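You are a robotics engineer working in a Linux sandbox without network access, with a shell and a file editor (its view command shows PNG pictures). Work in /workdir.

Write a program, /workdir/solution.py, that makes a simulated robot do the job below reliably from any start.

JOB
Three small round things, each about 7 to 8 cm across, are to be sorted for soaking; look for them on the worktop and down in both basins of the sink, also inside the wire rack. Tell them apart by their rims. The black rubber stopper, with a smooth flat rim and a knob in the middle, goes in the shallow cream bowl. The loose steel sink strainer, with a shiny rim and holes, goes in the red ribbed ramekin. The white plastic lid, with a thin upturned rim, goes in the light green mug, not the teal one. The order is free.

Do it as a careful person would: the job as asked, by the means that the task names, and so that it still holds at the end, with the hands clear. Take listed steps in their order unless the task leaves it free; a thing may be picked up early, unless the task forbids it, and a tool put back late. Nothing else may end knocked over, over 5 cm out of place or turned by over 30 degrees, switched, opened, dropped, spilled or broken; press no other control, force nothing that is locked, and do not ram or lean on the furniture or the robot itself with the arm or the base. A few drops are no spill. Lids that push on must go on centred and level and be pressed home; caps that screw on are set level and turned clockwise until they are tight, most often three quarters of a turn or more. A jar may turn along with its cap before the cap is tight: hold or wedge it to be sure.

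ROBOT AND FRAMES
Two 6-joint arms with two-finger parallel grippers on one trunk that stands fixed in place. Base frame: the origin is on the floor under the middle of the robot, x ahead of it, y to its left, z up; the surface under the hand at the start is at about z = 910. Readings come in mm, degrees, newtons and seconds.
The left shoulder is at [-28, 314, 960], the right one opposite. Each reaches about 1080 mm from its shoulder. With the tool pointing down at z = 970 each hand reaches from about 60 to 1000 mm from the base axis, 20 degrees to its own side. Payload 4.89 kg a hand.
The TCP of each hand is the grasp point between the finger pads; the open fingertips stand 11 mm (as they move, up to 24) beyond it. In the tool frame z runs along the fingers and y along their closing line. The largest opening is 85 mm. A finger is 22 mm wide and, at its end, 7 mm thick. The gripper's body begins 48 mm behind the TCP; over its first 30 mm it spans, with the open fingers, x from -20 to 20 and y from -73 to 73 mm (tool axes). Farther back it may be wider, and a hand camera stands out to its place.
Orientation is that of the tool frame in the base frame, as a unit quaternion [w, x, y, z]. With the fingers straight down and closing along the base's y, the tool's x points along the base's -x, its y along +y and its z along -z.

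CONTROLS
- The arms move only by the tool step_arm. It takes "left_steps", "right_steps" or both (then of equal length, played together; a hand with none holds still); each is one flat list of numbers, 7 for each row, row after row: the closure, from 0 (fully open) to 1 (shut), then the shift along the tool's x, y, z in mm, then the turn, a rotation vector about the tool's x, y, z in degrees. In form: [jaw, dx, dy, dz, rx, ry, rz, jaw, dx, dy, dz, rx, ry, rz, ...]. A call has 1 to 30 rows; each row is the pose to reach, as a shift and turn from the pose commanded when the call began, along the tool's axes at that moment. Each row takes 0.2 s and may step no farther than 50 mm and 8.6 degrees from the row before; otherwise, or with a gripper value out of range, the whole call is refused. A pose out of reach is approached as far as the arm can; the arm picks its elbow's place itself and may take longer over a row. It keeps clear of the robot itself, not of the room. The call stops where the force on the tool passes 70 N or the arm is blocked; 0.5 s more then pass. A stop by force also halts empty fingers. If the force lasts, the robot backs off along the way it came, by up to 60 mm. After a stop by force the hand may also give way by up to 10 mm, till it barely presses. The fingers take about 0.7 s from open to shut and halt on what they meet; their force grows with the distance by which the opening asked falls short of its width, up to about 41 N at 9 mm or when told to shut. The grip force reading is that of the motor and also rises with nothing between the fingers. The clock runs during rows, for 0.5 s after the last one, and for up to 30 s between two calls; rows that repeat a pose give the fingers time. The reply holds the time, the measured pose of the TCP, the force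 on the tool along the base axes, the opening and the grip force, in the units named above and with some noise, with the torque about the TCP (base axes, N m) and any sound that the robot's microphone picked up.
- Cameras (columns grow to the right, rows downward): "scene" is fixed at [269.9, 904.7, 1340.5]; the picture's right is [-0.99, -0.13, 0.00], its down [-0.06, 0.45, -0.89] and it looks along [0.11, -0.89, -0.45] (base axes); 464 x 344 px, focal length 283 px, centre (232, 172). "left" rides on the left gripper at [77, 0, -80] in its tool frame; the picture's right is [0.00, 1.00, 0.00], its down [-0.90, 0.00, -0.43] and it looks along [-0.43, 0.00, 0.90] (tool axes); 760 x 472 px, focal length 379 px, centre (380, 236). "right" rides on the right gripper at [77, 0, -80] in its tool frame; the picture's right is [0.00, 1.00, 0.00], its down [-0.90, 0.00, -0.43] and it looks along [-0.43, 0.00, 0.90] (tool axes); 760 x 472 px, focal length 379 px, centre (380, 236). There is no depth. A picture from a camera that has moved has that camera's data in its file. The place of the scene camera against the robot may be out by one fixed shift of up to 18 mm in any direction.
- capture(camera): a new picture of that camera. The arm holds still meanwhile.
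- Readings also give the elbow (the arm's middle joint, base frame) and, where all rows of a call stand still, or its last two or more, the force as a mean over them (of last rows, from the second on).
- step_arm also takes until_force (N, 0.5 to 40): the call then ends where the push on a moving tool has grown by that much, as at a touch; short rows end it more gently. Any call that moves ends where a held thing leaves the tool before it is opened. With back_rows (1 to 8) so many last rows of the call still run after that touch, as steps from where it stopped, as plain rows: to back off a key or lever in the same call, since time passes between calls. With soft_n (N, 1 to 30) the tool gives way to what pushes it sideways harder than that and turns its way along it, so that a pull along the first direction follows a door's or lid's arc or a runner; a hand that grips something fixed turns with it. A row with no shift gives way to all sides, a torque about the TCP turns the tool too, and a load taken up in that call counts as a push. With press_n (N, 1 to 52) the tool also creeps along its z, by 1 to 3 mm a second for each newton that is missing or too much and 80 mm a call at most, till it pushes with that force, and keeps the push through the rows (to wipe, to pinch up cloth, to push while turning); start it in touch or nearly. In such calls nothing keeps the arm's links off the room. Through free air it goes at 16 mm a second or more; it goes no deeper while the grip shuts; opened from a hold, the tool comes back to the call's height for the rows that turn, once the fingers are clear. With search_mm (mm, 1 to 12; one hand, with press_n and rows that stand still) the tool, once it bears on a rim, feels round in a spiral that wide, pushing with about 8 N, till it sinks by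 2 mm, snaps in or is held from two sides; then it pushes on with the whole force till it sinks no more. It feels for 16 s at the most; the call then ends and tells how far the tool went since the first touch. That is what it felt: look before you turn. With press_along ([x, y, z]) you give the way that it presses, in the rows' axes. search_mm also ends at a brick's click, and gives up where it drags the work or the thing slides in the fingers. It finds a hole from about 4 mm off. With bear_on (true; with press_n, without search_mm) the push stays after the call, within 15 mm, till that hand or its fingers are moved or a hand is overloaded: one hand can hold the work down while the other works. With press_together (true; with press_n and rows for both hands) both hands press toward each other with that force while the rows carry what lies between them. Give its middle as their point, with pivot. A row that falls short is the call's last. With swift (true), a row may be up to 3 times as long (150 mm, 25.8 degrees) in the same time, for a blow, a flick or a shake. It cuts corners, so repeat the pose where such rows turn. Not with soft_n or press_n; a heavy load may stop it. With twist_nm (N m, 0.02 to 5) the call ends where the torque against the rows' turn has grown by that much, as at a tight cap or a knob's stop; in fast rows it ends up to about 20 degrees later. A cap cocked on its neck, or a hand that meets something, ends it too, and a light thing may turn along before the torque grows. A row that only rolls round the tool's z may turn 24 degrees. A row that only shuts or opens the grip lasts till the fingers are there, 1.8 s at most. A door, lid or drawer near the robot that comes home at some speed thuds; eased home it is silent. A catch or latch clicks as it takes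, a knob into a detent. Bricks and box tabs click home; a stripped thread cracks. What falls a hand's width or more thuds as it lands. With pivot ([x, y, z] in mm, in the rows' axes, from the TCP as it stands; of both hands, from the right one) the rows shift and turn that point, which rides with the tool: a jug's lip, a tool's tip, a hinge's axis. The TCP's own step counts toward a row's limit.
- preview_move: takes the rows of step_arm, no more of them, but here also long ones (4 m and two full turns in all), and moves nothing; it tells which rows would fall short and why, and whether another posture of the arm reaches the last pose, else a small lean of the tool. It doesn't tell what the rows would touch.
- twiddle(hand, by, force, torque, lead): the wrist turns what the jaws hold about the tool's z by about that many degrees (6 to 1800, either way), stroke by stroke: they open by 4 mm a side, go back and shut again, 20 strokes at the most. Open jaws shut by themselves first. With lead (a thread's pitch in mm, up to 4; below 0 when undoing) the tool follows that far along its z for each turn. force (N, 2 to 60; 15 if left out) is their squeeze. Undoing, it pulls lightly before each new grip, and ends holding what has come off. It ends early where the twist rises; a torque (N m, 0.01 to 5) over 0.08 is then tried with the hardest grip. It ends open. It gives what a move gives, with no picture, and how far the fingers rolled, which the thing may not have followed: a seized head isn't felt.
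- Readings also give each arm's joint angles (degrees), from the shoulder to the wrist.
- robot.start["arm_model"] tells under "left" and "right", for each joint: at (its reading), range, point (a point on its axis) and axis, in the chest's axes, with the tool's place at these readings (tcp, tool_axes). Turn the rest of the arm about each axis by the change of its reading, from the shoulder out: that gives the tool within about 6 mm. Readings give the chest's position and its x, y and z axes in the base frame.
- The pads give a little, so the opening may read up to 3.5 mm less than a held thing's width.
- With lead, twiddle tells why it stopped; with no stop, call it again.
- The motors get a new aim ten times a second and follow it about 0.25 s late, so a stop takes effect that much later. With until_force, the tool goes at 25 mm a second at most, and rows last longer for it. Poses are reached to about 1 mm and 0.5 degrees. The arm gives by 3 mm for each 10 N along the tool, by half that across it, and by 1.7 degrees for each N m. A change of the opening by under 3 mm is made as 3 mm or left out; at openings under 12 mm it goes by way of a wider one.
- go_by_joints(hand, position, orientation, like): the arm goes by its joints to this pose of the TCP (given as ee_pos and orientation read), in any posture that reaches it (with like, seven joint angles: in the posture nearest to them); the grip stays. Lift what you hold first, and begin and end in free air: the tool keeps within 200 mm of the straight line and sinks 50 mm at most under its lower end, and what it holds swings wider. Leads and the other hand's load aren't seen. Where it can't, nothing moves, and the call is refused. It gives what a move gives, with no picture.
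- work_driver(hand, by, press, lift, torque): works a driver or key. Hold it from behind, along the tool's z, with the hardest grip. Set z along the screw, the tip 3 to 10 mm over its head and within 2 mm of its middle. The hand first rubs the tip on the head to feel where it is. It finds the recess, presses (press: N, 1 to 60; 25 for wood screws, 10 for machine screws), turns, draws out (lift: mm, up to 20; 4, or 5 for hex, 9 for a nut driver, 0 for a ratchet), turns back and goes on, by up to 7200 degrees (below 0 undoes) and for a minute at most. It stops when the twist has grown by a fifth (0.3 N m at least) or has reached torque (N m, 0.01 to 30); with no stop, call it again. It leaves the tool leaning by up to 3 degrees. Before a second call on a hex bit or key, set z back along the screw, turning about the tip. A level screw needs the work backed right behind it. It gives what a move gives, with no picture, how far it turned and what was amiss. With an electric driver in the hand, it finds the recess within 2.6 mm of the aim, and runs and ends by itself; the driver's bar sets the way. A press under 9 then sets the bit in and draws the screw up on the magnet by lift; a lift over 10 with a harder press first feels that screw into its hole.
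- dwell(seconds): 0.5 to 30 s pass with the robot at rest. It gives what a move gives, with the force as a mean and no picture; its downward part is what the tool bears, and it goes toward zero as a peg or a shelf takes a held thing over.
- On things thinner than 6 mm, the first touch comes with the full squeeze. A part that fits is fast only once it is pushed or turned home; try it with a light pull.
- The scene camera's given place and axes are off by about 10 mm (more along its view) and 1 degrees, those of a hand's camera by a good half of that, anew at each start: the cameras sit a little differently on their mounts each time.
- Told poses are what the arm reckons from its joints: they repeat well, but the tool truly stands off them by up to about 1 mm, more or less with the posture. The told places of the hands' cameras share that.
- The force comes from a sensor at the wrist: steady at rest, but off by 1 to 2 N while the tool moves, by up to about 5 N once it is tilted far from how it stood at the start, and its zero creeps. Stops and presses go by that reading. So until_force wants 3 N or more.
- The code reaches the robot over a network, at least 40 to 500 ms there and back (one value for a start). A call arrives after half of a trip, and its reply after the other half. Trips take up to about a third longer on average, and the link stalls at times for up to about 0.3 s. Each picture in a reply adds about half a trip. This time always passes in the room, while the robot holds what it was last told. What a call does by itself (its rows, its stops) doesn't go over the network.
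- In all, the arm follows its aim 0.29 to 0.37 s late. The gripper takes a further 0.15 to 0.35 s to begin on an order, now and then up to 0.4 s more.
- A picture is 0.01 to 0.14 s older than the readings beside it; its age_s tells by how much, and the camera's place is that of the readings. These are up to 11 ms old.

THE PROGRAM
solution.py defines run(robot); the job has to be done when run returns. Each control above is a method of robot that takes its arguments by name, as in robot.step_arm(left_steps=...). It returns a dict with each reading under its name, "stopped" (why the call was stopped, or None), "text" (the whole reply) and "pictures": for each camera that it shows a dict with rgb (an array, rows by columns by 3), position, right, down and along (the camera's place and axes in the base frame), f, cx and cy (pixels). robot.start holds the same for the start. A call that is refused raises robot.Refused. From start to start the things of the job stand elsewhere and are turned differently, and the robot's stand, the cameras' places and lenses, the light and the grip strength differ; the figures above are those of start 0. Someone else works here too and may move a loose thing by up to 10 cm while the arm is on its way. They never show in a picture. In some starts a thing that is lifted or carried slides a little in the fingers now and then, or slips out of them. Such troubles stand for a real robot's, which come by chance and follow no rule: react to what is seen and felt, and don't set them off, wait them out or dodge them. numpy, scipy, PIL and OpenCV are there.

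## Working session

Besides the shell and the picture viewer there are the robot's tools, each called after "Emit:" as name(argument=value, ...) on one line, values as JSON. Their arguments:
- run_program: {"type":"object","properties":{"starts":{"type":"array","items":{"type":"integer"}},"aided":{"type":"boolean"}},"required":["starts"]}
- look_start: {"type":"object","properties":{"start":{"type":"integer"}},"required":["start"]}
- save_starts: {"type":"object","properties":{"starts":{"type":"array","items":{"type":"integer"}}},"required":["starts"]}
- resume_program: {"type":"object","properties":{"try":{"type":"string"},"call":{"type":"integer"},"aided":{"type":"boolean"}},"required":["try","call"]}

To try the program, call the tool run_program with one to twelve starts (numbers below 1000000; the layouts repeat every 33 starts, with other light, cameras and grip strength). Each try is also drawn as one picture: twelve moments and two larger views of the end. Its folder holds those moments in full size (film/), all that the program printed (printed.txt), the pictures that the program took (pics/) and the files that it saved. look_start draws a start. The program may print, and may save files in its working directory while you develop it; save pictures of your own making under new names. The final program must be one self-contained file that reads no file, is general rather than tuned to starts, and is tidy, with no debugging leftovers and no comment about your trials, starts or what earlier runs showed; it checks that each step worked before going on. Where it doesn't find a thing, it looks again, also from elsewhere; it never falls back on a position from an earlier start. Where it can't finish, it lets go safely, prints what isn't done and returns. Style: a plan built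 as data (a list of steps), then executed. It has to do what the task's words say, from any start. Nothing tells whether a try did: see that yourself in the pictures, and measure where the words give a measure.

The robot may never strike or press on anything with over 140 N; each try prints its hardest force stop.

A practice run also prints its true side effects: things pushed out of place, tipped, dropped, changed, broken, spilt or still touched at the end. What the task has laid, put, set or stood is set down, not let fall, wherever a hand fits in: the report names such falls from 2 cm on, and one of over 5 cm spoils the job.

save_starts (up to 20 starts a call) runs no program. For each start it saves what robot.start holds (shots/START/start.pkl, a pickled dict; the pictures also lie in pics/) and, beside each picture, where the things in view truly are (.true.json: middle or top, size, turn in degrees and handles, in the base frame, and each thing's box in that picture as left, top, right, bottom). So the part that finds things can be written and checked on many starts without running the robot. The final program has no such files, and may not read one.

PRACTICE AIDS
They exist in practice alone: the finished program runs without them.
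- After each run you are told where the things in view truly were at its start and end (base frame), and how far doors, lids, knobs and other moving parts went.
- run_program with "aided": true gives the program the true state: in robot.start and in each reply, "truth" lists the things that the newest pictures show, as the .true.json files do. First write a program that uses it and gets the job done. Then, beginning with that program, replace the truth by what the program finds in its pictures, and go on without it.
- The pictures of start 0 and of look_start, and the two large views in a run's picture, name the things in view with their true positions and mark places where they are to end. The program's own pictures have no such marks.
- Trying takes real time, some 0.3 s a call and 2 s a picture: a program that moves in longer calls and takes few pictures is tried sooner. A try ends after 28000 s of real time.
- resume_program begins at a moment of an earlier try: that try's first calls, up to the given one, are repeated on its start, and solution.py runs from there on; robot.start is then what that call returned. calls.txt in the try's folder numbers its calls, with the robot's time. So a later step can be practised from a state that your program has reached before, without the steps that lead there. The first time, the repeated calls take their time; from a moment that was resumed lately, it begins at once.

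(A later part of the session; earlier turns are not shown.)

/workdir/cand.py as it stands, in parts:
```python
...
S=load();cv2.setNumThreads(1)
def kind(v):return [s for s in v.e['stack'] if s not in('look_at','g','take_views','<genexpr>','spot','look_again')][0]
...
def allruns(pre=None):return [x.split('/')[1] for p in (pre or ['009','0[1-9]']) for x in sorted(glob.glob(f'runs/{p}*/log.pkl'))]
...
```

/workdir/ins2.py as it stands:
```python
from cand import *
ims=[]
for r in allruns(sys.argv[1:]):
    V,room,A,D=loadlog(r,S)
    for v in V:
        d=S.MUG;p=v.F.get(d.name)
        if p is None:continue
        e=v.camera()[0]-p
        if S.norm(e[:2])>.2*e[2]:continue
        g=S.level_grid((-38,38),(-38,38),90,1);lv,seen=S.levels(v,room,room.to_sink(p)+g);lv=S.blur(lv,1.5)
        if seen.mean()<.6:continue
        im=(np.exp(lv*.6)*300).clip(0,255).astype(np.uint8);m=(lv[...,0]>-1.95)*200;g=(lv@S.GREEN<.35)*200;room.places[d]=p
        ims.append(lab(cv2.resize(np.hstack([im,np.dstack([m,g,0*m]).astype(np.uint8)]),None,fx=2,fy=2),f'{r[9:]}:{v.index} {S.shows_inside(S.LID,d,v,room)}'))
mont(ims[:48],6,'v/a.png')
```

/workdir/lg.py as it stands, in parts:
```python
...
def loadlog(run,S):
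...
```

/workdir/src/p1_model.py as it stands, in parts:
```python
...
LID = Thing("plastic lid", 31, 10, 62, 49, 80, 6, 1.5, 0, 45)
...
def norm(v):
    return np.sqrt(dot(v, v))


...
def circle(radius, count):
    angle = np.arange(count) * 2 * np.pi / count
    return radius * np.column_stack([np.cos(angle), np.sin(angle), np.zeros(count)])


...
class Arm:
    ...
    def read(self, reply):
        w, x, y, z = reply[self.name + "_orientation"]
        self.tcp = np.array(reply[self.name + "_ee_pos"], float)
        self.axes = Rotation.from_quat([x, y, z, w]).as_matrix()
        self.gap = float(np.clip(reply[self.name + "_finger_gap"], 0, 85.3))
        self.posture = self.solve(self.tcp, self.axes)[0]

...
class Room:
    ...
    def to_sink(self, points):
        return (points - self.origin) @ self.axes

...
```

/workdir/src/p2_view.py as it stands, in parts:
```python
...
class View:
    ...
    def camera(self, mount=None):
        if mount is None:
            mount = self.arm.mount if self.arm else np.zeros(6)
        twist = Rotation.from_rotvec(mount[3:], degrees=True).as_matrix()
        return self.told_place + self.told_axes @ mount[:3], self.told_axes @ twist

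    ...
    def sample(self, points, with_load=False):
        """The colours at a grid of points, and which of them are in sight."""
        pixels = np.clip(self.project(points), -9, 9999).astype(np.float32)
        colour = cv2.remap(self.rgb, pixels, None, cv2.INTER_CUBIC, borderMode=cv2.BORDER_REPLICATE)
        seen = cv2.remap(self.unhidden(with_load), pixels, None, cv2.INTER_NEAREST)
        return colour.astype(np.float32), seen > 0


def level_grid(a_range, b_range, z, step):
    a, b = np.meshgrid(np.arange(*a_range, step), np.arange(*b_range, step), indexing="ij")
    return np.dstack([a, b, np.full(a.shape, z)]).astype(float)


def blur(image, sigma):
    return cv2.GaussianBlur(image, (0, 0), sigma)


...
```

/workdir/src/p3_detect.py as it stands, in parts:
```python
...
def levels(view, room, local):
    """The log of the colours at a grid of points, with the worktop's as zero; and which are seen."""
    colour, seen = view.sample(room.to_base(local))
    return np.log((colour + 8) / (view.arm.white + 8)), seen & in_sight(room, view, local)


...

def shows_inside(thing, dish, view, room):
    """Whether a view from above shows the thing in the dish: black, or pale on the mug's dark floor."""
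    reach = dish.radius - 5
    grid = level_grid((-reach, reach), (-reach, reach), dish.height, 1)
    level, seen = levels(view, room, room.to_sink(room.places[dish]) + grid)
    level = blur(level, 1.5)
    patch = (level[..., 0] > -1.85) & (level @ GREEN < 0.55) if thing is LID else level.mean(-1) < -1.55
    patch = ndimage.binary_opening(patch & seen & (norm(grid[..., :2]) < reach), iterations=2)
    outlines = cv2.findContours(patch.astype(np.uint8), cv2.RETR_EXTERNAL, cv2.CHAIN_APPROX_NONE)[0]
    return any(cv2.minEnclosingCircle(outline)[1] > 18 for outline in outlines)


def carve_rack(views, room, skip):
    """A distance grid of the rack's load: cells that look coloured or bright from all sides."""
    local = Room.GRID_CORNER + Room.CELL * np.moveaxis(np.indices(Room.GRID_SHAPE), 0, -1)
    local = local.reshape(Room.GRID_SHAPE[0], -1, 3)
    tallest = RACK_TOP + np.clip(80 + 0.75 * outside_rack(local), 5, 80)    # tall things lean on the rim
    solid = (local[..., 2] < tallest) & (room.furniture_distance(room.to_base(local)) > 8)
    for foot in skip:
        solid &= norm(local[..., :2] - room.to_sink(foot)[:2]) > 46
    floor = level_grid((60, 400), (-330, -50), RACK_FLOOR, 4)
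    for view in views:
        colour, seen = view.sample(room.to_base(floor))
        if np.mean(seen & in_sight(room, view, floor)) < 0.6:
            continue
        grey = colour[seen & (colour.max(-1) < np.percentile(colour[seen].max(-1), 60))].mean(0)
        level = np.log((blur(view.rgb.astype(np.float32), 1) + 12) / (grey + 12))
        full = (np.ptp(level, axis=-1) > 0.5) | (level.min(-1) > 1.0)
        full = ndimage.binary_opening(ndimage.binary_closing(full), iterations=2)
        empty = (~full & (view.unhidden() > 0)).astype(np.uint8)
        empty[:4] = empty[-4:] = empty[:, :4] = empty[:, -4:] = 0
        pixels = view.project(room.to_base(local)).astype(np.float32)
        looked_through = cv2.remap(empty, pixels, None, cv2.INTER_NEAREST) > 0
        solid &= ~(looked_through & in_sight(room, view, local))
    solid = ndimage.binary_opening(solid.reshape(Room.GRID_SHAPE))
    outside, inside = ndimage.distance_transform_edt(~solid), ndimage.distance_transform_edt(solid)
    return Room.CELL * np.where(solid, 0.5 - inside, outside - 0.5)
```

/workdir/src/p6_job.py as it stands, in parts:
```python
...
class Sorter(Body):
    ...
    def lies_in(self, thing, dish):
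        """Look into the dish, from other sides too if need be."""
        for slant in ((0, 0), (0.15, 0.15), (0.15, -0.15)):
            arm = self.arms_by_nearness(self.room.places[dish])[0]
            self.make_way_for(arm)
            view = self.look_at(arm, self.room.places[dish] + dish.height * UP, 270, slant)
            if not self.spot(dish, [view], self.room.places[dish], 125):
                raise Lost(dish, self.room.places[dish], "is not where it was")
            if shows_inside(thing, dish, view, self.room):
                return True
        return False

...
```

Emit:
run_program(starts=[1,2,4,5,6,7], aided=true)

```text
start 1: the program ran to its end; ended at 344 s after 94 calls; force stops 0; side effects: none; picture: runs/011_start1/film.png
truly, at the start (base frame, mm): sink stopper middle [901.0, 427.0, 650.0], turned -48.0 degrees; cream bowl middle [621.0, -220.0, 932.0], turned -90.0 degrees; sink strainer middle [788.0, 23.0, 671.0], turned -90.0 degrees; ramekin middle [471.0, -276.0, 933.0], turned -179.0 degrees; plastic lid middle [429.0, -377.0, 915.0], turned 89.0 degrees; green mug middle [589.0, -604.0, 955.0], turned -33.0 degrees
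truly, at the end (base frame, mm): sink stopper middle [620.0, -221.0, 929.0], turned -92.0 degrees; cream bowl middle [621.0, -220.0, 932.0], turned -90.0 degrees; sink strainer middle [469.0, -277.0, 951.0], turned -120.0 degrees; ramekin middle [470.0, -276.0, 933.0], turned -179.0 degrees; plastic lid middle [575.0, -595.0, 922.0], turned 61.0 degrees; green mug middle [589.0, -604.0, 955.0], turned -33.0 degrees
truly, parts that move: dishwasher program dial turns from 0 (shut) to 240 (open) degrees: 0 at the start, 0 to 0 on the way, 0 at the end; tap lever turns from 0 (shut) to 30 (open) degrees: -0 at the start, -0 to -0 on the way, -0 at the end; temperature collar turns from 0 (shut) to 90 (open) degrees: -0 at the start, -0 to -0 on the way, -0 at the end; tap spout turns from 0 (shut) to 60 (open) degrees: 0 at the start, 0 to 0 on the way, 0 at the end; soap pump slides from 0 (shut) to 13 (open) mm: -0 at the start, -0 to -0 on the way, -0 at the end; grinding plate turns from 0 (shut) to 360 (open) degrees: 0 at the start, 0 to 0 on the way, 0 at the end; right sink cupboard door turns from 0 (shut) to 108 (open) degrees: 0 at the start, 0 to 0 on the way, 0 at the end
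.6  939.1] -> True
[64 t235 cpu0] set_gap [] left tcp [ 620.4 -219.2  952.4] lean 0 gap 60.8 F [0.8, 0.2, 0.1] 
[65 t238 cpu0] let_go [] left tcp [ 620.2 -218.3 1043.4] lean 0 gap 60.8 F [0.3, 0.3, -1.1] -> True
[65 t238 cpu3] put_in ['cream bowl'] left tcp [ 620.2 -218.3 1043.4] lean 0 gap 60.8 F [0.3, 0.3, -1.1] 
      pic 20 cream bowl 1.35 [ 621.2 -218.8  910. ] err [0.2 1.2 0. ]
      inside sink stopper True truth True
[69 t255 cpu0] lies_in ['sink stopper', 'cream bowl']  -> True
[69 t255 cpu1] choose_leg ['sink strainer', 'red ramekin']  -> ('left', None)
[71 t265 cpu0] set_gap [] left tcp [ 305.6  503.5 1319.4] lean 0 gap 22.4 F [0.5, 0.4, -0.1] 
      pic 21 sink strainer 0.94 [788.8  23.8 655. ] err [0.8 0.8 0. ]
[75 t285 cpu0] feel_towards [] left tcp [790.6  25.5 691.8] lean 10 gap 22.8 F [0.6, -0.2, -0.4] aim [789.9  25.6 691.5] -> False
[76 t288 cpu0] set_gap [] left tcp [790.6  25.5 691.9] lean 10 gap 12.0 F [0.4, -0.5, -0.5] 
[77 t291 cpu3] take ['sink strainer'] left tcp [800.7  46.9 829.4] lean 10 gap 12.0 F [0.3, -0.4, -1.6] 
      in hand off [ 1.   0.3 -1. ] tilt 0 model 0.4
      pic 22 red ramekin 0.76 [ 470.1 -275.8  910. ] err [-0.9  0.2  0. ]
[81 t304 cpu0] feel_towards [] left tcp [ 472.5 -274.5  971.4] lean 10 gap 12.0 F [-0.3, 0.6, 1.0] aim [ 472.  -274.6  956.9] -> True
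[82 t306 cpu0] set_gap [] left tcp [ 471.7 -275.1  971.4] lean 10 gap 23.6 F [0.1, -0.2, -0.5] 
[83 t309 cpu0] let_go [] left tcp [ 472.  -273.9 1061. ] lean 10 gap 23.2 F [0.2, 0.4, -1.0] -> True
[83 t309 cpu1] put_in ['red ramekin'] left tcp [ 472.  -273.9 1061. ] lean 10 gap 23.2 F [0.2, 0.4, -1.0] 
      pic 23 red ramekin 0.97 [ 471.9 -276.5  910. ] err [ 1.9 -0.5  0. ]
      inside sink strainer True truth True
[87 t325 cpu0] lies_in ['sink strainer', 'red ramekin']  -> True
      pic 24 light green mug 1.29 [ 573.8 -593.4  910. ] err [0.3 0.5 0. ]
      inside plastic lid True truth True
[89 t330 cpu0] lies_in ['plastic lid', 'light green mug']  -> True
      pic 25 cream bowl 1.37 [ 621.6 -218.8  910. ] err [0.6 1.2 0. ]
      inside sink stopper True truth True
[91 t335 cpu0] lies_in ['sink stopper', 'cream bowl']  -> True
      pic 26 red ramekin 0.93 [ 471.4 -276.9  910. ] err [ 1.4 -0.9  0. ]
      inside sink strainer True truth True
[93 t338 cpu0] lies_in ['sink strainer', 'red ramekin']  -> True
[94 t343 cpu0] clear_hands []  
the plastic lid is in the light green mug
the sink stopper is in the cream bowl
the sink strainer is in the red ramekin

start 2: the program ran to its end; ended at 396 s after 111 calls; force stops 0; side effects: none; picture: runs/011_start2/film.png
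truly, at the start (base frame, mm): sink stopper middle [547.0, 312.0, 650.0], turned 121.0 degrees; cream bowl middle [676.0, -415.0, 932.0], turned 75.0 degrees; sink strainer middle [737.0, -127.0, 671.0], turned -90.0 degrees; ramekin middle [477.0, -546.0, 933.0], turned -108.0 degrees; plastic lid middle [393.0, -171.0, 915.0], turned -151.0 degrees; green mug middle [654.0, -634.0, 955.0], turned 160.0 degrees
truly, at the end (base frame, mm): sink stopper middle [676.0, -416.0, 929.0], turned 120.0 degrees; cream bowl middle [676.0, -415.0, 932.0], turned 75.0 degrees; sink strainer middle [477.0, -549.0, 951.0], turned -151.0 degrees; ramekin middle [477.0, -547.0, 933.0], turned -107.0 degrees; green mug middle [654.0, -634.0, 955.0], turned 160.0 degrees
truly, parts that move: disposer button slides from 0 (shut) to 5 (open) mm: -0 at the start, -0 to -0 on the way, -0 at the end; tap lever turns from 0 (shut) to 30 (open) degrees: -0 at the start, -0 to -0 on the way, -0 at the end; temperature collar turns from 0 (shut) to 90 (open) degrees: -0 at the start, -0 to -0 on the way, -0 at the end; tap spout turns from 0 (shut) to 60 (open) degrees: 0 at the start, 0 to 0 on the way, 0 at the end; soap pump slides from 0 (shut) to 13 (open) mm: -0 at the start, -0 to -0 on the way, -0 at the end; grinding plate turns from 0 (shut) to 360 (open) degrees: 0 at the start, 0 to 0 on the way, 0 at the end
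677.1 -415.6  960.7] lean 0 gap 60.8 F [0.3, -0.4, 0.3] 
[88 t321 cpu0] let_go [] right tcp [ 675.3 -415.8 1043.4] lean 0 gap 60.8 F [0.3, -0.4, -0.1] -> True
[88 t321 cpu0] put_in ['cream bowl'] right tcp [ 675.3 -415.8 1043.4] lean 0 gap 60.8 F [0.3, -0.4, -0.1] 
      pic 23 cream bowl 1.30 [ 675.9 -415.4  910. ] err [-0.1 -0.4  0. ]
      inside sink stopper True truth True
[90 t324 cpu0] lies_in ['sink stopper', 'cream bowl']  -> True
[90 t324 cpu8] choose_leg ['sink strainer', 'red ramekin']  -> ('right', None)
[91 t334 cpu0] set_gap [] right tcp [ 727.3 -430.2 1127. ] lean 16 gap 22.8 F [-0.1, -0.1, -0.5] 
      pic 24 sink strainer 0.94 [ 737.4 -127.9  655. ] err [ 0.4 -0.9  0. ]
[94 t353 cpu0] feel_towards [] right tcp [ 740.3 -118.4  696.1] lean 33 gap 22.8 F [0.1, -0.4, 0.3] aim [ 739.8 -118.7  695.8] -> False
[95 t355 cpu0] set_gap [] right tcp [ 740.3 -118.4  696.1] lean 33 gap 12.0 F [0.2, -0.7, 0.5] 
[96 t359 cpu7] take ['sink strainer'] right tcp [762.7 -46.  812.8] lean 33 gap 12.0 F [-0.6, -0.8, -0.6] 
      in hand off [-0.9  0.5 -1. ] tilt 7 model 6.3
      pic 25 red ramekin 0.66 [ 476.8 -547.5  910. ] err [-0.2 -1.5  0. ]
[100 t373 cpu0] feel_towards [] right tcp [ 484.  -546.9  979.8] lean 27 gap 12.0 F [-0.7, -0.7, -0.7] aim [ 484.1 -546.8  961.9] -> True
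[101 t375 cpu0] set_gap [] right tcp [ 484.  -546.8  980. ] lean 27 gap 23.2 F [-0.7, -0.6, -0.1] 
[102 t378 cpu0] let_go [] right tcp [ 484.4 -546.8 1067. ] lean 27 gap 23.2 F [-0.4, -0.1, -0.4] -> True
[102 t378 cpu1] put_in ['red ramekin'] right tcp [ 484.4 -546.8 1067. ] lean 27 gap 23.2 F [-0.4, -0.1, -0.4] 
      pic 26 red ramekin 0.98 [ 476.7 -547.8  910. ] err [-0.3 -0.8  0. ]
      inside sink strainer True truth True
[104 t380 cpu0] lies_in ['sink strainer', 'red ramekin']  -> True
      pic 27 light green mug 1.39 [ 670.7 -640.6  910. ] err [-0.7 -0.3  0. ]
      inside plastic lid True truth True
[106 t384 cpu0] lies_in ['plastic lid', 'light green mug']  -> True
      pic 28 cream bowl 1.13 [ 675.4 -415.3  910. ] err [-0.6 -0.3  0. ]
      inside sink stopper True truth True
[108 t388 cpu0] lies_in ['sink stopper', 'cream bowl']  -> True
      pic 29 red ramekin 0.96 [ 476.5 -547.9  910. ] err [-0.5 -0.9  0. ]
      inside sink strainer True truth True
[110 t392 cpu0] lies_in ['sink strainer', 'red ramekin']  -> True
[111 t396 cpu0] clear_hands []  
the plastic lid is in the light green mug
the sink stopper is in the cream bowl
the sink strainer is in the red ramekin

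start 4: the program ran to its end; ended at 404 s after 106 calls; force stops 0; side effects: none; picture: runs/011_start4/film.png
truly, at the start (base frame, mm): sink stopper middle [907.0, 462.0, 650.0], turned -156.0 degrees; cream bowl middle [798.0, -459.0, 932.0], turned -76.0 degrees; sink strainer middle [837.0, -77.0, 671.0], turned -90.0 degrees; ramekin middle [524.0, -696.0, 933.0], turned -152.0 degrees; plastic lid middle [491.0, -425.0, 915.0], turned -58.0 degrees; green mug middle [715.0, -711.0, 955.0], turned 151.0 degrees
truly, at the end (base frame, mm): sink stopper middle [798.0, -459.0, 929.0], turned 93.0 degrees; cream bowl middle [798.0, -459.0, 932.0], turned -76.0 degrees; sink strainer middle [523.0, -697.0, 951.0], turned -149.0 degrees; ramekin middle [524.0, -696.0, 933.0], turned -152.0 degrees; plastic lid middle [660.0, -567.0, 915.0], turned -67.0 degrees; green mug middle [715.0, -711.0, 955.0], turned 151.0 degrees
truly, parts that move: dishwasher program dial turns from 0 (shut) to 240 (open) degrees: 0 at the start, 0 to 0 on the way, 0 at the end; tap lever turns from 0 (shut) to 30 (open) degrees: -0 at the start, -0 to -0 on the way, -0 at the end; temperature collar turns from 0 (shut) to 90 (open) degrees: -0 at the start, -0 to -0 on the way, -0 at the end; tap spout turns from 0 (shut) to 60 (open) degrees: 0 at the start, 0 to 0 on the way, 0 at the end; soap pump slides from 0 (shut) to 13 (open) mm: -0 at the start, -0 to -0 on the way, -0 at the end; grinding plate turns from 0 (shut) to 360 (open) degrees: 0 at the start, 0 to 0 on the way, 0 at the end
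 [-1.3, -1.2, -0.4] 
[81 t322 cpu0] feel_towards [] left tcp [ 540.8 -262.9  947.8] lean 11 gap 12.1 F [0.0, -1.2, 1.5] aim [ 540.6 -262.8  934.3] -> True
[82 t324 cpu0] set_gap [] left tcp [ 540.8 -262.9  947.8] lean 11 gap 23.6 F [-0.2, -1.4, 0.6] 
[83 t327 cpu0] let_go [] left tcp [ 540.3 -261.7 1038.1] lean 11 gap 23.6 F [-0.2, -0.7, -0.3] -> True
[83 t327 cpu0] put_down [] left tcp [ 540.3 -261.7 1038.1] lean 11 gap 23.6 F [-0.2, -0.7, -0.3] 
[83 t327 cpu4] choose_leg ['sink strainer', 'red ramekin']  -> ('right', None)
[86 t345 cpu0] set_gap [] right tcp [ 305.9 -504.4 1319.2] lean 0 gap 23.1 F [-0.3, -0.1, -0.1] 
      pic 21 sink strainer 1.09 [ 538.4 -263.6  910. ] err [-0.6  0.4 -0. ]
[89 t362 cpu0] feel_towards [] right tcp [ 538.9 -265.   945.1] lean 0 gap 23.1 F [-0.7, -0.4, -0.1] aim [ 538.4 -263.6  945. ] -> False
[90 t364 cpu0] set_gap [] right tcp [ 538.9 -265.   945.1] lean 0 gap 12.1 F [-0.7, -0.5, 0.3] 
[91 t366 cpu6] take ['sink strainer'] right tcp [ 538.4 -263.3 1034.4] lean 0 gap 12.1 F [-0.6, 0.2, -1.0] 
      in hand off [-1.7  0.2 -0.2] tilt 0 model 0.5
      pic 22 red ramekin 0.96 [ 522.7 -696.8  910. ] err [-1.3 -0.8 -0. ]
[95 t379 cpu0] feel_towards [] right tcp [ 523.1 -696.6  969.7] lean 0 gap 12.1 F [-0.7, -0.2, -0.4] aim [ 523.  -697.1  955.1] -> True
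[96 t381 cpu0] set_gap [] right tcp [ 523.1 -696.7  970. ] lean 0 gap 23.6 F [-0.4, -0.2, 0.2] 
[97 t383 cpu0] let_go [] right tcp [ 523.1 -696.4 1059.3] lean 0 gap 23.6 F [-0.6, -0.4, -0.5] -> True
[97 t383 cpu0] put_in ['red ramekin'] right tcp [ 523.1 -696.4 1059.3] lean 0 gap 23.6 F [-0.6, -0.4, -0.5] 
      pic 23 red ramekin 0.96 [ 524.6 -696.5  910. ] err [ 0.6 -0.5 -0. ]
      inside sink strainer True truth True
[99 t386 cpu0] lies_in ['sink strainer', 'red ramekin']  -> True
      pic 24 light green mug 1.26 [ 730.1 -719.5  910. ] err [-1.1  0.5 -0. ]
      inside plastic lid True truth False
[101 t390 cpu0] lies_in ['plastic lid', 'light green mug']  -> True
      pic 25 cream bowl 1.24 [ 797.  -458.6  910. ] err [-1.   0.4 -0. ]
      inside sink stopper True truth True
[103 t395 cpu0] lies_in ['sink stopper', 'cream bowl']  -> True
      pic 26 red ramekin 0.95 [ 524.5 -696.8  910. ] err [ 0.5 -0.8 -0. ]
      inside sink strainer True truth True
[105 t399 cpu0] lies_in ['sink strainer', 'red ramekin']  -> True
[106 t404 cpu0] clear_hands []  
the plastic lid is in the light green mug
the sink stopper is in the cream bowl
the sink strainer is in the red ramekin

start 5: the program ran to its end; ended at 413 s after 112 calls; force stops 0; side effects: none; picture: runs/011_start5/film.png
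truly, at the start (base frame, mm): sink stopper middle [801.0, 409.0, 650.0], turned 60.0 degrees; cream bowl middle [739.0, -351.0, 932.0], turned -57.0 degrees; sink strainer middle [787.0, -77.0, 671.0], turned -90.0 degrees; ramekin middle [581.0, -691.0, 933.0], turned -63.0 degrees; plastic lid middle [490.0, -401.0, 915.0], turned -72.0 degrees; green mug middle [719.0, -714.0, 955.0], turned 104.0 degrees
truly, at the end (base frame, mm): sink stopper middle [739.0, -351.0, 929.0], turned 0.0 degrees; cream bowl middle [739.0, -351.0, 932.0], turned -57.0 degrees; sink strainer middle [582.0, -691.0, 951.0], turned -166.0 degrees; ramekin middle [581.0, -691.0, 933.0], turned -63.0 degrees; green mug middle [719.0, -714.0, 955.0], turned 104.0 degrees
truly, parts that move: dishwasher program dial turns from 0 (shut) to 240 (open) degrees: 0 at the start, 0 to 0 on the way, 0 at the end; tap lever turns from 0 (shut) to 30 (open) degrees: -0 at the start, -0 to -0 on the way, -0 at the end; temperature collar turns from 0 (shut) to 90 (open) degrees: -0 at the start, -0 to -0 on the way, -0 at the end; tap spout turns from 0 (shut) to 60 (open) degrees: 0 at the start, 0 to 0 on the way, 0 at the end; soap pump slides from 0 (shut) to 13 (open) mm: -0 at the start, -0 to -0 on the way, -0 at the end; grinding plate turns from 0 (shut) to 360 (open) degrees: 0 at the start, 0 to 0 on the way, 0 at the end
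10 gap 12.1 F [-1.5, -1.0, 0.3] 
[87 t332 cpu0] feel_towards [] left tcp [ 522.3 -294.   946.3] lean 10 gap 12.1 F [-0.4, -0.9, 1.2] aim [ 522.5 -294.3  932.7] -> True
[88 t334 cpu0] set_gap [] left tcp [ 522.3 -294.   946.3] lean 10 gap 23.1 F [-0.5, -1.3, 0.3] 
[89 t337 cpu0] let_go [] left tcp [ 522.4 -294.3 1036.6] lean 10 gap 23.1 F [-1.1, -0.7, 1.5] -> True
[89 t337 cpu0] put_down [] left tcp [ 522.4 -294.3 1036.6] lean 10 gap 23.1 F [-1.1, -0.7, 1.5] 
[89 t337 cpu4] choose_leg ['sink strainer', 'red ramekin']  -> ('right', None)
[92 t355 cpu0] set_gap [] right tcp [ 305.8 -501.8 1319.3] lean 0 gap 22.8 F [0.2, 0.1, 0.1] 
      pic 23 sink strainer 1.14 [ 520.9 -296.1  910. ] err [ 0.9 -0.1  0. ]
[95 t371 cpu0] feel_towards [] right tcp [ 521.3 -295.7  944.7] lean 0 gap 22.8 F [0.3, -0.3, 0.1] aim [ 520.9 -296.1  945. ] -> False
[96 t373 cpu0] set_gap [] right tcp [ 521.3 -295.8  944.7] lean 0 gap 12.1 F [-0.3, -0.1, -0.1] 
[97 t376 cpu6] take ['sink strainer'] right tcp [ 520.6 -295.5 1034.6] lean 0 gap 12.1 F [-0.3, -0.3, -0.5] 
      in hand off [ 0.4 -0.1  0.2] tilt 1 model 0.9
      pic 24 red ramekin 0.94 [ 582.5 -692.4  910. ] err [ 1.5 -1.4  0. ]
[101 t388 cpu0] feel_towards [] right tcp [ 582.9 -692.   970.2] lean 0 gap 12.1 F [0.0, 0.2, -0.4] aim [ 582.8 -692.6  954.7] -> True
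[102 t389 cpu0] set_gap [] right tcp [ 583.  -692.1  970.5] lean 0 gap 23.1 F [0.1, 0.3, 0.0] 
[103 t392 cpu0] let_go [] right tcp [ 582.6 -692.7 1058.3] lean 0 gap 23.1 F [-0.2, 0.0, -0.9] -> True
[103 t392 cpu0] put_in ['red ramekin'] right tcp [ 582.6 -692.7 1058.3] lean 0 gap 23.1 F [-0.2, 0.0, -0.9] 
      pic 25 red ramekin 0.96 [ 581.6 -693.   910. ] err [ 0.6 -2.   0. ]
      inside sink strainer True truth True
[105 t394 cpu0] lies_in ['sink strainer', 'red ramekin']  -> True
      pic 26 light green mug 1.35 [ 723.8 -731.8  910. ] err [0.3 0.2 0. ]
      inside plastic lid True truth True
[107 t399 cpu0] lies_in ['plastic lid', 'light green mug']  -> True
      pic 27 cream bowl 1.20 [ 739.8 -350.8  910. ] err [0.8 0.2 0. ]
      inside sink stopper True truth True
[109 t403 cpu0] lies_in ['sink stopper', 'cream bowl']  -> True
      pic 28 red ramekin 1.00 [ 581.6 -693.3  910. ] err [ 0.6 -2.3  0. ]
      inside sink strainer True truth True
[111 t408 cpu0] lies_in ['sink strainer', 'red ramekin']  -> True
[112 t413 cpu0] clear_hands []  
the plastic lid is in the light green mug
the sink stopper is in the cream bowl
the sink strainer is in the red ramekin

start 6: the program ran to its end; ended at 390 s after 113 calls; force stops 0; side effects: none; picture: runs/011_start6/film.png
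truly, at the start (base frame, mm): sink stopper middle [958.0, 345.0, 650.0], turned 155.0 degrees; cream bowl middle [795.0, -487.0, 932.0], turned -10.0 degrees; sink strainer middle [837.0, -27.0, 671.0], turned -90.0 degrees; ramekin middle [568.0, -461.0, 933.0], turned -22.0 degrees; plastic lid middle [718.0, -174.0, 915.0], turned -170.0 degrees; green mug middle [880.0, -652.0, 955.0], turned -4.0 degrees
truly, at the end (base frame, mm): sink stopper middle [795.0, -485.0, 929.0], turned 111.0 degrees; cream bowl middle [795.0, -487.0, 932.0], turned -10.0 degrees; sink strainer middle [567.0, -461.0, 951.0], turned -60.0 degrees; ramekin middle [568.0, -461.0, 933.0], turned -22.0 degrees; green mug middle [880.0, -651.0, 955.0], turned -5.0 degrees
truly, parts that move: dishwasher program dial turns from 0 (shut) to 240 (open) degrees: 0 at the start, 0 to 0 on the way, 0 at the end; tap lever turns from 0 (shut) to 30 (open) degrees: -0 at the start, -0 to -0 on the way, -0 at the end; temperature collar turns from 0 (shut) to 90 (open) degrees: -0 at the start, -0 to -0 on the way, -0 at the end; tap spout turns from 0 (shut) to 60 (open) degrees: 0 at the start, 0 to 0 on the way, 0 at the end; soap pump slides from 0 (shut) to 13 (open) mm: -0 at the start, -0 to -0 on the way, -0 at the end; grinding plate turns from 0 (shut) to 360 (open) degrees: 0 at the start, 0 to 0 on the way, 0 at the end
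2.0 F [-1.4, 0.1, -1.3] 
[88 t312 cpu0] feel_towards [] left tcp [ 658.3 -271.   947.7] lean 16 gap 12.0 F [-1.3, -0.6, 0.2] aim [ 657.8 -271.6  934.4] -> True
[89 t314 cpu0] set_gap [] left tcp [ 658.3 -271.1  947.8] lean 15 gap 23.2 F [-1.5, -0.6, -0.8] 
[90 t316 cpu0] let_go [] left tcp [ 657.5 -271.2 1038.6] lean 15 gap 23.2 F [-1.3, -0.4, -0.7] -> True
[90 t316 cpu1] put_down [] left tcp [ 657.5 -271.2 1038.6] lean 15 gap 23.2 F [-1.3, -0.4, -0.7] 
[90 t316 cpu4] choose_leg ['sink strainer', 'red ramekin']  -> ('right', None)
[93 t334 cpu0] set_gap [] right tcp [ 305.8 -502.5 1318.9] lean 0 gap 23.7 F [-0.5, 0.0, 0.5] 
      pic 23 sink strainer 1.19 [ 658.1 -272.5  910. ] err [ 0.1  0.5 -0. ]
[96 t352 cpu0] feel_towards [] right tcp [ 658.  -272.5  944.6] lean 0 gap 23.7 F [-0.5, -0.4, 0.7] aim [ 658.1 -272.5  945. ] -> False
[97 t354 cpu0] set_gap [] right tcp [ 657.8 -272.6  944.6] lean 0 gap 12.0 F [-0.6, -0.2, 0.6] 
[98 t357 cpu8] take ['sink strainer'] right tcp [ 658.2 -272.5 1035.1] lean 0 gap 12.0 F [-0.5, 0.0, -1.0] 
      in hand off [-0.2  0.2  0.3] tilt 0 model 0.4
      pic 24 red ramekin 0.95 [ 567.1 -461.5  910. ] err [-0.9 -0.5 -0. ]
[102 t366 cpu0] feel_towards [] right tcp [ 567.3 -461.1  969.6] lean 0 gap 12.0 F [-1.0, 0.3, 1.8] aim [ 567.  -461.4  954.6] -> True
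[103 t368 cpu0] set_gap [] right tcp [ 567.3 -461.1  969.6] lean 0 gap 23.7 F [-0.6, -0.2, 0.7] 
[104 t370 cpu0] let_go [] right tcp [ 566.8 -461.4 1058.5] lean 0 gap 23.7 F [-0.4, 0.0, -0.1] -> True
[104 t370 cpu0] put_in ['red ramekin'] right tcp [ 566.8 -461.4 1058.5] lean 0 gap 23.7 F [-0.4, 0.0, -0.1] 
      pic 25 red ramekin 0.93 [ 569.6 -462.3  910. ] err [ 1.6 -1.3 -0. ]
      inside sink strainer True truth True
[106 t372 cpu0] lies_in ['sink strainer', 'red ramekin']  -> True
      pic 26 light green mug 1.27 [ 861. -649.  910.] err [-0.6  0.4 -0. ]
      inside plastic lid True truth True
[108 t378 cpu0] lies_in ['plastic lid', 'light green mug']  -> True
      pic 27 cream bowl 1.36 [ 794.6 -486.4  910. ] err [-0.4  0.6 -0. ]
      inside sink stopper True truth True
[110 t382 cpu0] lies_in ['sink stopper', 'cream bowl']  -> True
      pic 28 red ramekin 0.90 [ 568.9 -462.3  910. ] err [ 0.9 -1.3 -0. ]
      inside sink strainer True truth True
[112 t386 cpu0] lies_in ['sink strainer', 'red ramekin']  -> True
[113 t390 cpu0] clear_hands []  
the plastic lid is in the light green mug
the sink stopper is in the cream bowl
the sink strainer is in the red ramekin

start 7: the program ran to its end; ended at 385 s after 114 calls; force stops 0; side effects: none; picture: runs/011_start7/film.png
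truly, at the start (base frame, mm): sink stopper middle [850.0, 426.0, 650.0], turned 153.0 degrees; cream bowl middle [780.0, -251.0, 932.0], turned 18.0 degrees; sink strainer middle [788.0, 23.0, 671.0], turned -90.0 degrees; ramekin middle [584.0, -531.0, 933.0], turned -64.0 degrees; plastic lid middle [498.0, -91.0, 915.0], turned 176.0 degrees; green mug middle [748.0, -605.0, 955.0], turned 114.0 degrees
truly, at the end (base frame, mm): sink stopper middle [781.0, -253.0, 929.0], turned 105.0 degrees; cream bowl middle [780.0, -251.0, 932.0], turned 18.0 degrees; sink strainer middle [584.0, -533.0, 951.0], turned -120.0 degrees; ramekin middle [584.0, -532.0, 933.0], turned -64.0 degrees; green mug middle [748.0, -605.0, 955.0], turned 114.0 degrees
truly, parts that move: dishwasher program dial turns from 0 (shut) to 240 (open) degrees: 0 at the start, 0 to 0 on the way, 0 at the end; tap lever turns from 0 (shut) to 30 (open) degrees: -0 at the start, -0 to -0 on the way, -0 at the end; temperature collar turns from 0 (shut) to 90 (open) degrees: -0 at the start, -0 to -0 on the way, -0 at the end; tap spout turns from 0 (shut) to 60 (open) degrees: 0 at the start, 0 to 0 on the way, 0 at the end; soap pump slides from 0 (shut) to 13 (open) mm: -0 at the start, -0 to -0 on the way, -0 at the end; grinding plate turns from 0 (shut) to 360 (open) degrees: 0 at the start, 0 to 0 on the way, 0 at the end; disposer button slides from 0 (shut) to 5 (open) mm: -0 at the start, -0 to -0 on the way, -0 at the end
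[ 550.5 -315.   954.7] lean 7 gap 12.1 F [-0.3, 0.0, -0.5] aim [ 550.3 -314.9  932.6] -> True
[88 t307 cpu0] set_gap [] left tcp [ 550.6 -315.   954.9] lean 7 gap 23.6 F [-0.3, 0.1, 0.4] 
[89 t310 cpu0] let_go [] left tcp [ 550.1 -314.5 1037.1] lean 7 gap 23.6 F [-0.7, 0.8, -0.9] -> True
[89 t310 cpu1] put_down [] left tcp [ 550.1 -314.5 1037.1] lean 7 gap 23.6 F [-0.7, 0.8, -0.9] 
[89 t310 cpu3] choose_leg ['sink strainer', 'red ramekin']  -> ('right', None)
[92 t327 cpu0] set_gap [] right tcp [ 305.2 -502.5 1318.8] lean 0 gap 23.6 F [0.1, 0.4, -0.3] 
      pic 25 sink strainer 1.13 [ 548.1 -315.1  910. ] err [-0.9 -1.1  0. ]
      pic 26 sink strainer 1.08 [ 547.8 -315.   910. ] err [-1.2 -1.   0. ]
[97 t346 cpu0] feel_towards [] right tcp [ 547.5 -315.4  945.5] lean 0 gap 23.6 F [0.1, 0.3, 0.1] aim [ 547.8 -315.   945. ] -> False
[98 t348 cpu0] set_gap [] right tcp [ 547.5 -315.3  945.5] lean 0 gap 12.1 F [0.1, 0.3, -0.2] 
[99 t351 cpu8] take ['sink strainer'] right tcp [ 547.9 -315.3 1034.7] lean 0 gap 12.1 F [0.3, 0.5, -1.4] 
      in hand off [-1.1  0.3  0. ] tilt 1 model 0.5
      pic 27 red ramekin 0.93 [ 583.3 -532.4  910. ] err [-0.7 -1.4  0. ]
[103 t361 cpu0] feel_towards [] right tcp [ 583.4 -531.9  971.4] lean 0 gap 12.1 F [-0.2, 1.0, -0.8] aim [ 583.  -532.3  955.5] -> True
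[104 t363 cpu0] set_gap [] right tcp [ 583.4 -532.   971.7] lean 0 gap 22.9 F [0.0, 0.9, -0.4] 
[105 t365 cpu0] let_go [] right tcp [ 583.1 -531.9 1059. ] lean 0 gap 22.9 F [0.3, 0.4, -0.7] -> True
[105 t365 cpu0] put_in ['red ramekin'] right tcp [ 583.1 -531.9 1059. ] lean 0 gap 22.9 F [0.3, 0.4, -0.7] 
      pic 28 red ramekin 0.90 [ 583.6 -532.5  910. ] err [-0.4 -0.5  0. ]
      inside sink strainer True truth True
[107 t368 cpu0] lies_in ['sink strainer', 'red ramekin']  -> True
      pic 29 light green mug 1.32 [ 753.6 -621.4  910. ] err [-2.   0.5  0. ]
      inside plastic lid True truth True
[109 t372 cpu0] lies_in ['plastic lid', 'light green mug']  -> True
      pic 30 cream bowl 1.21 [ 778.7 -251.4  910. ] err [-1.3 -0.4  0. ]
      inside sink stopper True truth True
[111 t376 cpu0] lies_in ['sink stopper', 'cream bowl']  -> True
      pic 31 red ramekin 0.93 [ 583.4 -532.6  910. ] err [-0.6 -0.6  0. ]
      inside sink strainer True truth True
[113 t380 cpu0] lies_in ['sink strainer', 'red ramekin']  -> True
[114 t384 cpu0] clear_hands []  
the plastic lid is in the light green mug
the sink stopper is in the cream bowl
the sink strainer is in the red ramekin
```

```bash
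cd /workdir; grep -n "" runs/011_start4/printed.txt | sed -n 1,45p | cut -c1-190; python3 ins2.py 011; grep -h "STOPPED\|^the.*slip\|^the fingers\|not where\|settle" runs/011*/printed.txt | cut -c1-160
```

```text
1:[9 t28 cpu5] calibrate [] [ 1.5  3.9 -5.7 -0.2  0.1  0. ] 
2:[9 t28 cpu1] place_sink [] [572.  215.5  -0.1] 
3:[18 t62 cpu4] calibrate [] [ 8.   0.3 -5.3 -0.2 -0.1  0.4] 
4:[30 t96 cpu1] survey []  
5:[30 t96 cpu5] place_sink [] [572.4 214.3  -0.1] 
6:      pic 0 cream bowl 0.80 [ 796.1 -458.2  910. ] err [-1.9  0.8 -0. ]
7:      pic 1 cream bowl 0.71 [ 796.2 -458.3  910. ] err [-1.8  0.7 -0. ]
8:      pic 2 cream bowl 0.70 [ 795.1 -458.5  910. ] err [-2.9  0.5 -0. ]
9:      pic 3 cream bowl 0.67 [ 796.8 -458.1  910. ] err [-1.2  0.9 -0. ]
10:      pic 4 cream bowl 0.62 [ 796.7 -460.4  910. ] err [-1.3 -1.4 -0. ]
11:      pic 5 cream bowl 0.65 [ 795.9 -459.6  910. ] err [-2.1 -0.6 -0. ]
12:      pic 6 cream bowl 0.59 [ 797.8 -460.6  910. ] err [-0.2 -1.6 -0. ]
13:      pic 7 cream bowl 0.55 [ 796.5 -459.5  910. ] err [-1.5 -0.5 -0. ]
14:      pic 0 light green mug 0.58 [ 731.1 -718.9  910. ] err [-0.1  1.  -0. ]
15:      pic 3 light green mug 0.62 [ 732.6 -722.4  910. ] err [ 1.4 -2.4 -0. ]
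16:      pic 0 red ramekin 0.71 [ 522.6 -697.3  910. ] err [-1.4 -1.3 -0. ]
17:      pic 3 red ramekin 0.54 [ 521.2 -696.5  910. ] err [-2.8 -0.5 -0. ]
18:      pic 6 red ramekin 0.52 [ 519.3 -697.9  910. ] err [-4.7 -1.9 -0. ]
19:      pic 1 plastic lid 0.74 [ 490.2 -425.7  910. ] err [-0.8 -0.7 -0. ]
20:      pic 3 plastic lid 0.64 [ 491.  -425.6  910. ] err [-0.  -0.6 -0. ]
21:      pic 4 plastic lid 0.47 [ 489.5 -425.5  910. ] err [-1.5 -0.5 -0. ]
22:      pic 6 plastic lid 0.47 [ 489.4 -425.5  910. ] err [-1.6 -0.5 -0. ]
23:      pic 7 plastic lid 0.49 [ 491.2 -422.4  910. ] err [ 0.2  2.6 -0. ]
24:      pic 13 sink stopper 0.76 [906.2 460.7 638. ] err [-0.8 -1.3 -0. ]
25:      pic 4 sink strainer 0.54 [839.5 -78.6 655. ] err [ 2.5 -1.6 -0. ]
26:      pic 5 sink strainer 0.45 [839.5 -78.7 655. ] err [ 2.5 -1.7 -0. ]
27:      pic 6 sink strainer 0.45 [839.6 -77.9 655. ] err [ 2.6 -0.9 -0. ]
28:      pic 8 sink strainer 0.56 [837.5 -78.4 655. ] err [ 0.5 -1.4 -0. ]
29:      pic 9 sink strainer 0.53 [834.9 -79.1 655. ] err [-2.1 -2.1 -0. ]
30:      pic 10 sink strainer 0.55 [837.5 -77.8 655. ] err [ 0.5 -0.8 -0. ]
31:      pic 11 sink strainer 0.61 [837.8 -79.3 655. ] err [ 0.8 -2.3 -0. ]
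32:      pic 12 sink strainer 0.54 [837.6 -79.4 655. ] err [ 0.6 -2.4 -0. ]
33:[30 t96 cpu48] map_room []  
34:[30 t96 cpu0] choose_leg ['plastic lid', 'light green mug']  -> ('right', None)
35:[32 t135 cpu0] set_gap [] right tcp [ 305.9 -502.3 1318.7] lean 0 gap 80.4 F [-0.2, -0.1, 0.2] 
36:      pic 14 plastic lid 1.22 [ 489.8 -424.7  910. ] err [-1.2  0.3 -0. ]
37:[35 t145 cpu0] feel_towards [] right tcp [ 489.5 -424.7  930.3] lean 0 gap 80.4 F [-0.4, 0.0, 0.4] aim [ 489.8 -424.7  930.1] -> False
38:[36 t147 cpu0] set_gap [] right tcp [ 489.5 -424.7  930.4] lean 0 gap 61.2 F [-0.3, 0.1, 0.5] 
39:[37 t150 cpu1] take ['plastic lid'] right tcp [ 490.2 -424.6 1019.5] lean 0 gap 61.2 F [-0.5, 0.5, -0.6] 
40:   call 38 STOPPED stopped in row 11 (right hand): the held thing left the tool; the commanded pose is now the measured one 85.2 49.1
41:[38 t153 cpu0] put_in ['light green mug'] right tcp [ 683.5 -594.2 1107. ] lean 0 gap 49.1 F [-0.3, 0.1, 0.1] -> raised
42:the plastic lid slipped out of the fingers
43:      pic 15 light green mug 1.27 [ 730.3 -719.5  910. ] err [-0.8  0.4 -0. ]
44:      inside plastic lid True truth False
45:[40 t158 cpu0] lies_in ['plastic lid', 'light green mug']  -> True
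the fingers missed the sink stopper
   call 38 STOPPED stopped in row 11 (right hand): the held thing left the tool; the commanded pose is now the measured one 85.2 49.1
the plastic lid slipped out of the fingers
the fingers missed the plastic lid
```

View /workdir/v/a.png

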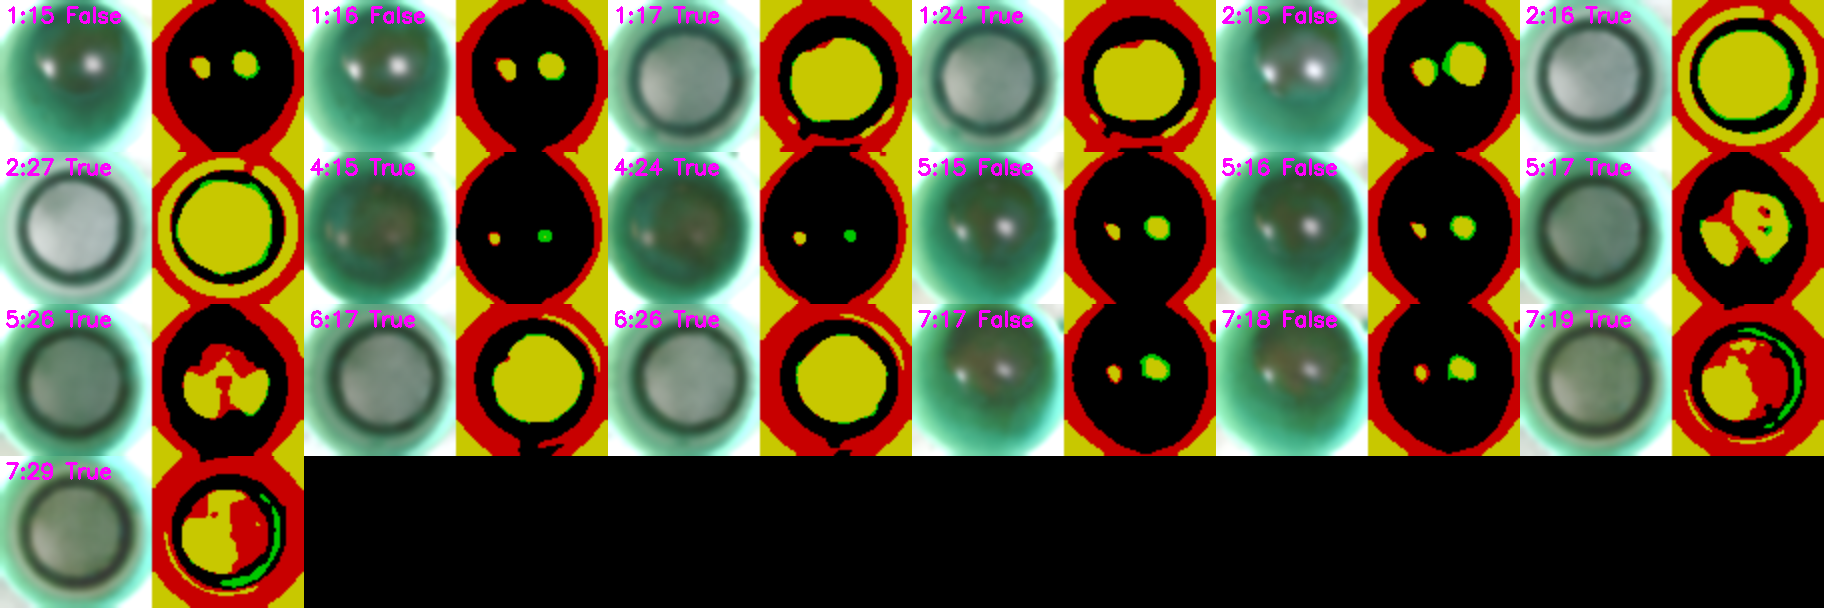

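```bash
cd /workdir && cat > ins3.py <<'E'
from cand import *
np.set_printoptions(precision=2,suppress=True,linewidth=200)
O=[]
for r in allruns(sys.argv[1:]):
    V,room,A,D=loadlog(r,S)
    for v in V:
        d=S.MUG;p=v.F.get(d.name)
        if p is None:continue
        e=v.camera()[0]-p
        if S.norm(e[:2])>.25*e[2]:continue
        t=v.F.get(S.LID.name);ins=(t is None and not v.hold and 'lies_in' in v.e['stack']) or t is not None and S.norm((t-p)[:2])<30 and t[2]<945
        g=S.level_grid((-36,37),(-36,37),15,1);lv,seen=S.levels(v,room,room.to_sink(p)+g);lv=S.blur(lv,1.5)
        e=e@room.axes;m=g+(e-g)*(90-15)/(e[2]-15);seen&=S.norm(m[...,:2])<36;rr=S.norm(g[...,:2])
        if seen[rr<30].mean()<.4:continue
        o=[]
        for L in (lv[...,0],lv.mean(-1)):
            X=np.where(seen&(rr<30),L,-9).astype(np.float32);best=-9
            for x,y,_ in S.circle(19,24)[:12]:
                k=cv2.line(np.zeros((41,41),np.uint8),(round(20-x),round(20-y)),(round(20+x),round(20+y)),1)
                best=max(best,cv2.erode(X,k,borderValue=-9).max())
            o+=[best,best-np.percentile(L[seen&(rr<36)],4)]
        O.append((bool(ins),r[:3]+r[9:],v.index,kind(v),np.array(o),round(seen[rr<30].mean(),1)))
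for o in sorted(O,key=lambda o:(o[0],o[4][1])):print(*o)
E
python3 ins3.py
```

```text
False 0090 15 put_in [-2.82  0.37 -2.57  0.34] 1.0
False 0111 15 put_in [-2.62  0.53 -2.27  0.33] 1.0
False 0114 15 lies_in [-2.7   0.53 -2.34  0.45] 1.0
False 0111 0 calibrate [-2.55  0.6  -2.36  0.26] 0.9
False 0114 24 lies_in [-2.63  0.62 -2.41  0.42] 1.0
False 0115 15 put_in [-2.58  0.63 -2.43  0.39] 1.0
False 01029 15 put_in [-2.35  0.63 -2.09  0.54] 1.0
False 0111 16 put_in [-2.5   0.65 -2.31  0.25] 1.0
False 0115 16 put_in [-2.56  0.65 -2.49  0.36] 1.0
False 0103 20 put_in [-2.48  0.74 -2.57  0.41] 1.0
False 0103 17 lies_in [-2.49  0.75 -2.63  0.32] 1.0
False 0103 15 lies_in [-2.44  0.81 -2.56  0.4 ] 1.0
False 0117 17 put_in [-2.13  0.81 -2.3   0.35] 1.0
False 0117 18 put_in [-2.08  0.85 -2.25  0.37] 1.0
False 0103 16 lies_in [-2.38  0.87 -2.57  0.39] 1.0
False 0112 15 put_in [-2.08  1.01 -1.85  0.79] 1.0
True 0117 19 lies_in [-1.59  1.26 -1.55  1.21] 1.0
True 0117 29 lies_in [-1.57  1.3  -1.55  1.21] 1.0
True 0115 26 lies_in [-1.78  1.4  -1.59  1.31] 1.0
True 0115 17 lies_in [-1.79  1.4  -1.62  1.28] 1.0
True 01029 16 lies_in [-1.34  1.56 -1.23  1.45] 1.0
True 0116 17 lies_in [-1.53  1.64 -1.43  1.42] 1.0
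True 0111 17 lies_in [-1.38  1.73 -1.3   1.31] 1.0
True 0116 26 lies_in [-1.37  1.78 -1.29  1.48] 1.0
True 0103 28 lies_in [-1.33  1.78 -1.42  1.53] 1.0
True 01029 24 lies_in [-1.08  1.79 -1.03  1.59] 1.0
True 0111 24 lies_in [-1.25  1.87 -1.19  1.38] 1.0
True 0103 21 lies_in [-1.24  1.88 -1.33  1.62] 1.0
True 0112 16 lies_in [-1.11  1.93 -1.05  1.65] 1.0
True 0112 27 lies_in [-0.85  2.11 -0.8   1.79] 1.0
True 01013 26 lies_in [-0.94  2.13 -0.91  1.86] 1.0
True 0090 17 lies_in [-1.06  2.15 -0.95  2.18] 1.0
True 01013 16 lies_in [-0.87  2.17 -0.85  1.85] 1.0
True 01014 16 lies_in [-0.65  2.19 -0.62  1.93] 1.0
True 0090 35 lies_in [-0.9   2.31 -0.85  2.26] 1.0
True 01014 24 lies_in [-0.48  2.32 -0.47  2.  ] 1.0
```

```bash
cd /workdir && python3 - <<'E'
s=open('src/p3_detect.py').read()
a,b=s.index('def shows_inside'),s.index('def carve_rack')
s=s[:a]+'''def inside_contrast(thing, dish, view, room):
    """How clearly a view from above shows the thing in the dish; 1 or more is a clear yes.

    The lid is a long pale stretch on the mug's dark floor, the others are dark in a pale dish.
    """
    middle, reach = room.to_sink(room.places[dish]), dish.radius - 6
    grid = level_grid((-reach, reach), (-reach, reach), 15, 1)
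    level, seen = levels(view, room, middle + grid)
    shade = blur(level.mean(-1), 1.5) * (1 if thing is LID else -1)
    eye = room.to_sink(view.camera()[0]) - middle
    mouth = grid + (eye - grid) * (dish.height - 15) / (eye[2] - 15)
    seen &= (norm(mouth[..., :2]) < reach) & (norm(grid[..., :2]) < reach)
    if not seen.any():
        return 0.0
    floor = np.where(seen & (norm(grid[..., :2]) < reach - 6), shade, -9).astype(np.float32)
    ends = np.rint(20 + circle(19, 24)[:, :2]).astype(int).tolist()
    lines = [cv2.line(np.zeros((41, 41), np.uint8), ends[i], ends[i + 12], 1) for i in range(12)]
    return max(cv2.erode(floor, line, borderValue=-9).max() for line in lines) - np.percentile(shade[seen], 4)


'''+s[b:]
open('src/p3_detect.py','w').write(s)
s=open('src/p6_job.py').read()
s=s.replace("if shows_inside(thing, dish, view, self.room):","if inside_contrast(thing, dish, view, self.room) >= 1:")
open('src/p6_job.py','w').write(s)
E
cat > ins.py <<'E'
from cand import *
O={}
for r in allruns(sys.argv[1:]):
    V,room,A,D=loadlog(r,S)
    for v in V:
        for th,d in((S.LID,S.MUG),(S.STOPPER,S.BOWL),(S.STRAINER,S.RAMEKIN)):
            p=v.F.get(d.name)
            if p is None:continue
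            e=v.camera()[0]-p
            if S.norm(e[:2])>.3*e[2] or v.sample(p+S.circle(d.radius*.6,12)[None]+[0,0,20])[1].mean()<.7:continue
            t=v.F.get(th.name);ins=(t is None and not v.hold and 'lies_in' in v.e['stack'] and th is S.LID) or t is not None and S.norm((t-p)[:2])<d.radius-10 and t[2]<945
            room.places[d]=p;O.setdefault((d.name,bool(ins)),[]).append((round(float(S.inside_contrast(th,d,v,room)),2),r[:3]+r[9:],v.index))
for k in sorted(O):print(k,len(O[k]),sorted(O[k],reverse=not k[1])[:6])
E
python3 ins.py
```

```text
('cream bowl', False) 4 [(0.85, '0103', 23), (0.81, '0114', 3), (0.61, '01013', 3), (0.5, '0111', 7)]
('cream bowl', True) 20 [(2.18, '0112', 23), (2.18, '0112', 28), (2.22, '01013', 21), (2.22, '01014', 25), (2.22, '0111', 25), (2.28, '0111', 20)]
('light green mug', False) 21 [(0.79, '0112', 15), (0.71, '0112', 0), (0.62, '01029', 0), (0.54, '01029', 15), (0.45, '0114', 15), (0.44, '0103', 20)]
('light green mug', True) 20 [(1.21, '0117', 19), (1.22, '0117', 29), (1.28, '0115', 17), (1.31, '0115', 26), (1.32, '0111', 17), (1.38, '0111', 24)]
('red ramekin', False) 12 [(0.52, '01029', 22), (0.48, '01014', 22), (0.4, '0090', 32), (0.3, '0114', 22), (0.3, '0090', 0), (0.25, '0112', 0)]
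('red ramekin', True) 22 [(1.7, '0112', 29), (1.72, '0112', 26), (1.73, '01014', 26), (1.81, '0117', 31), (1.83, '01014', 23), (1.93, '0117', 28)]
```

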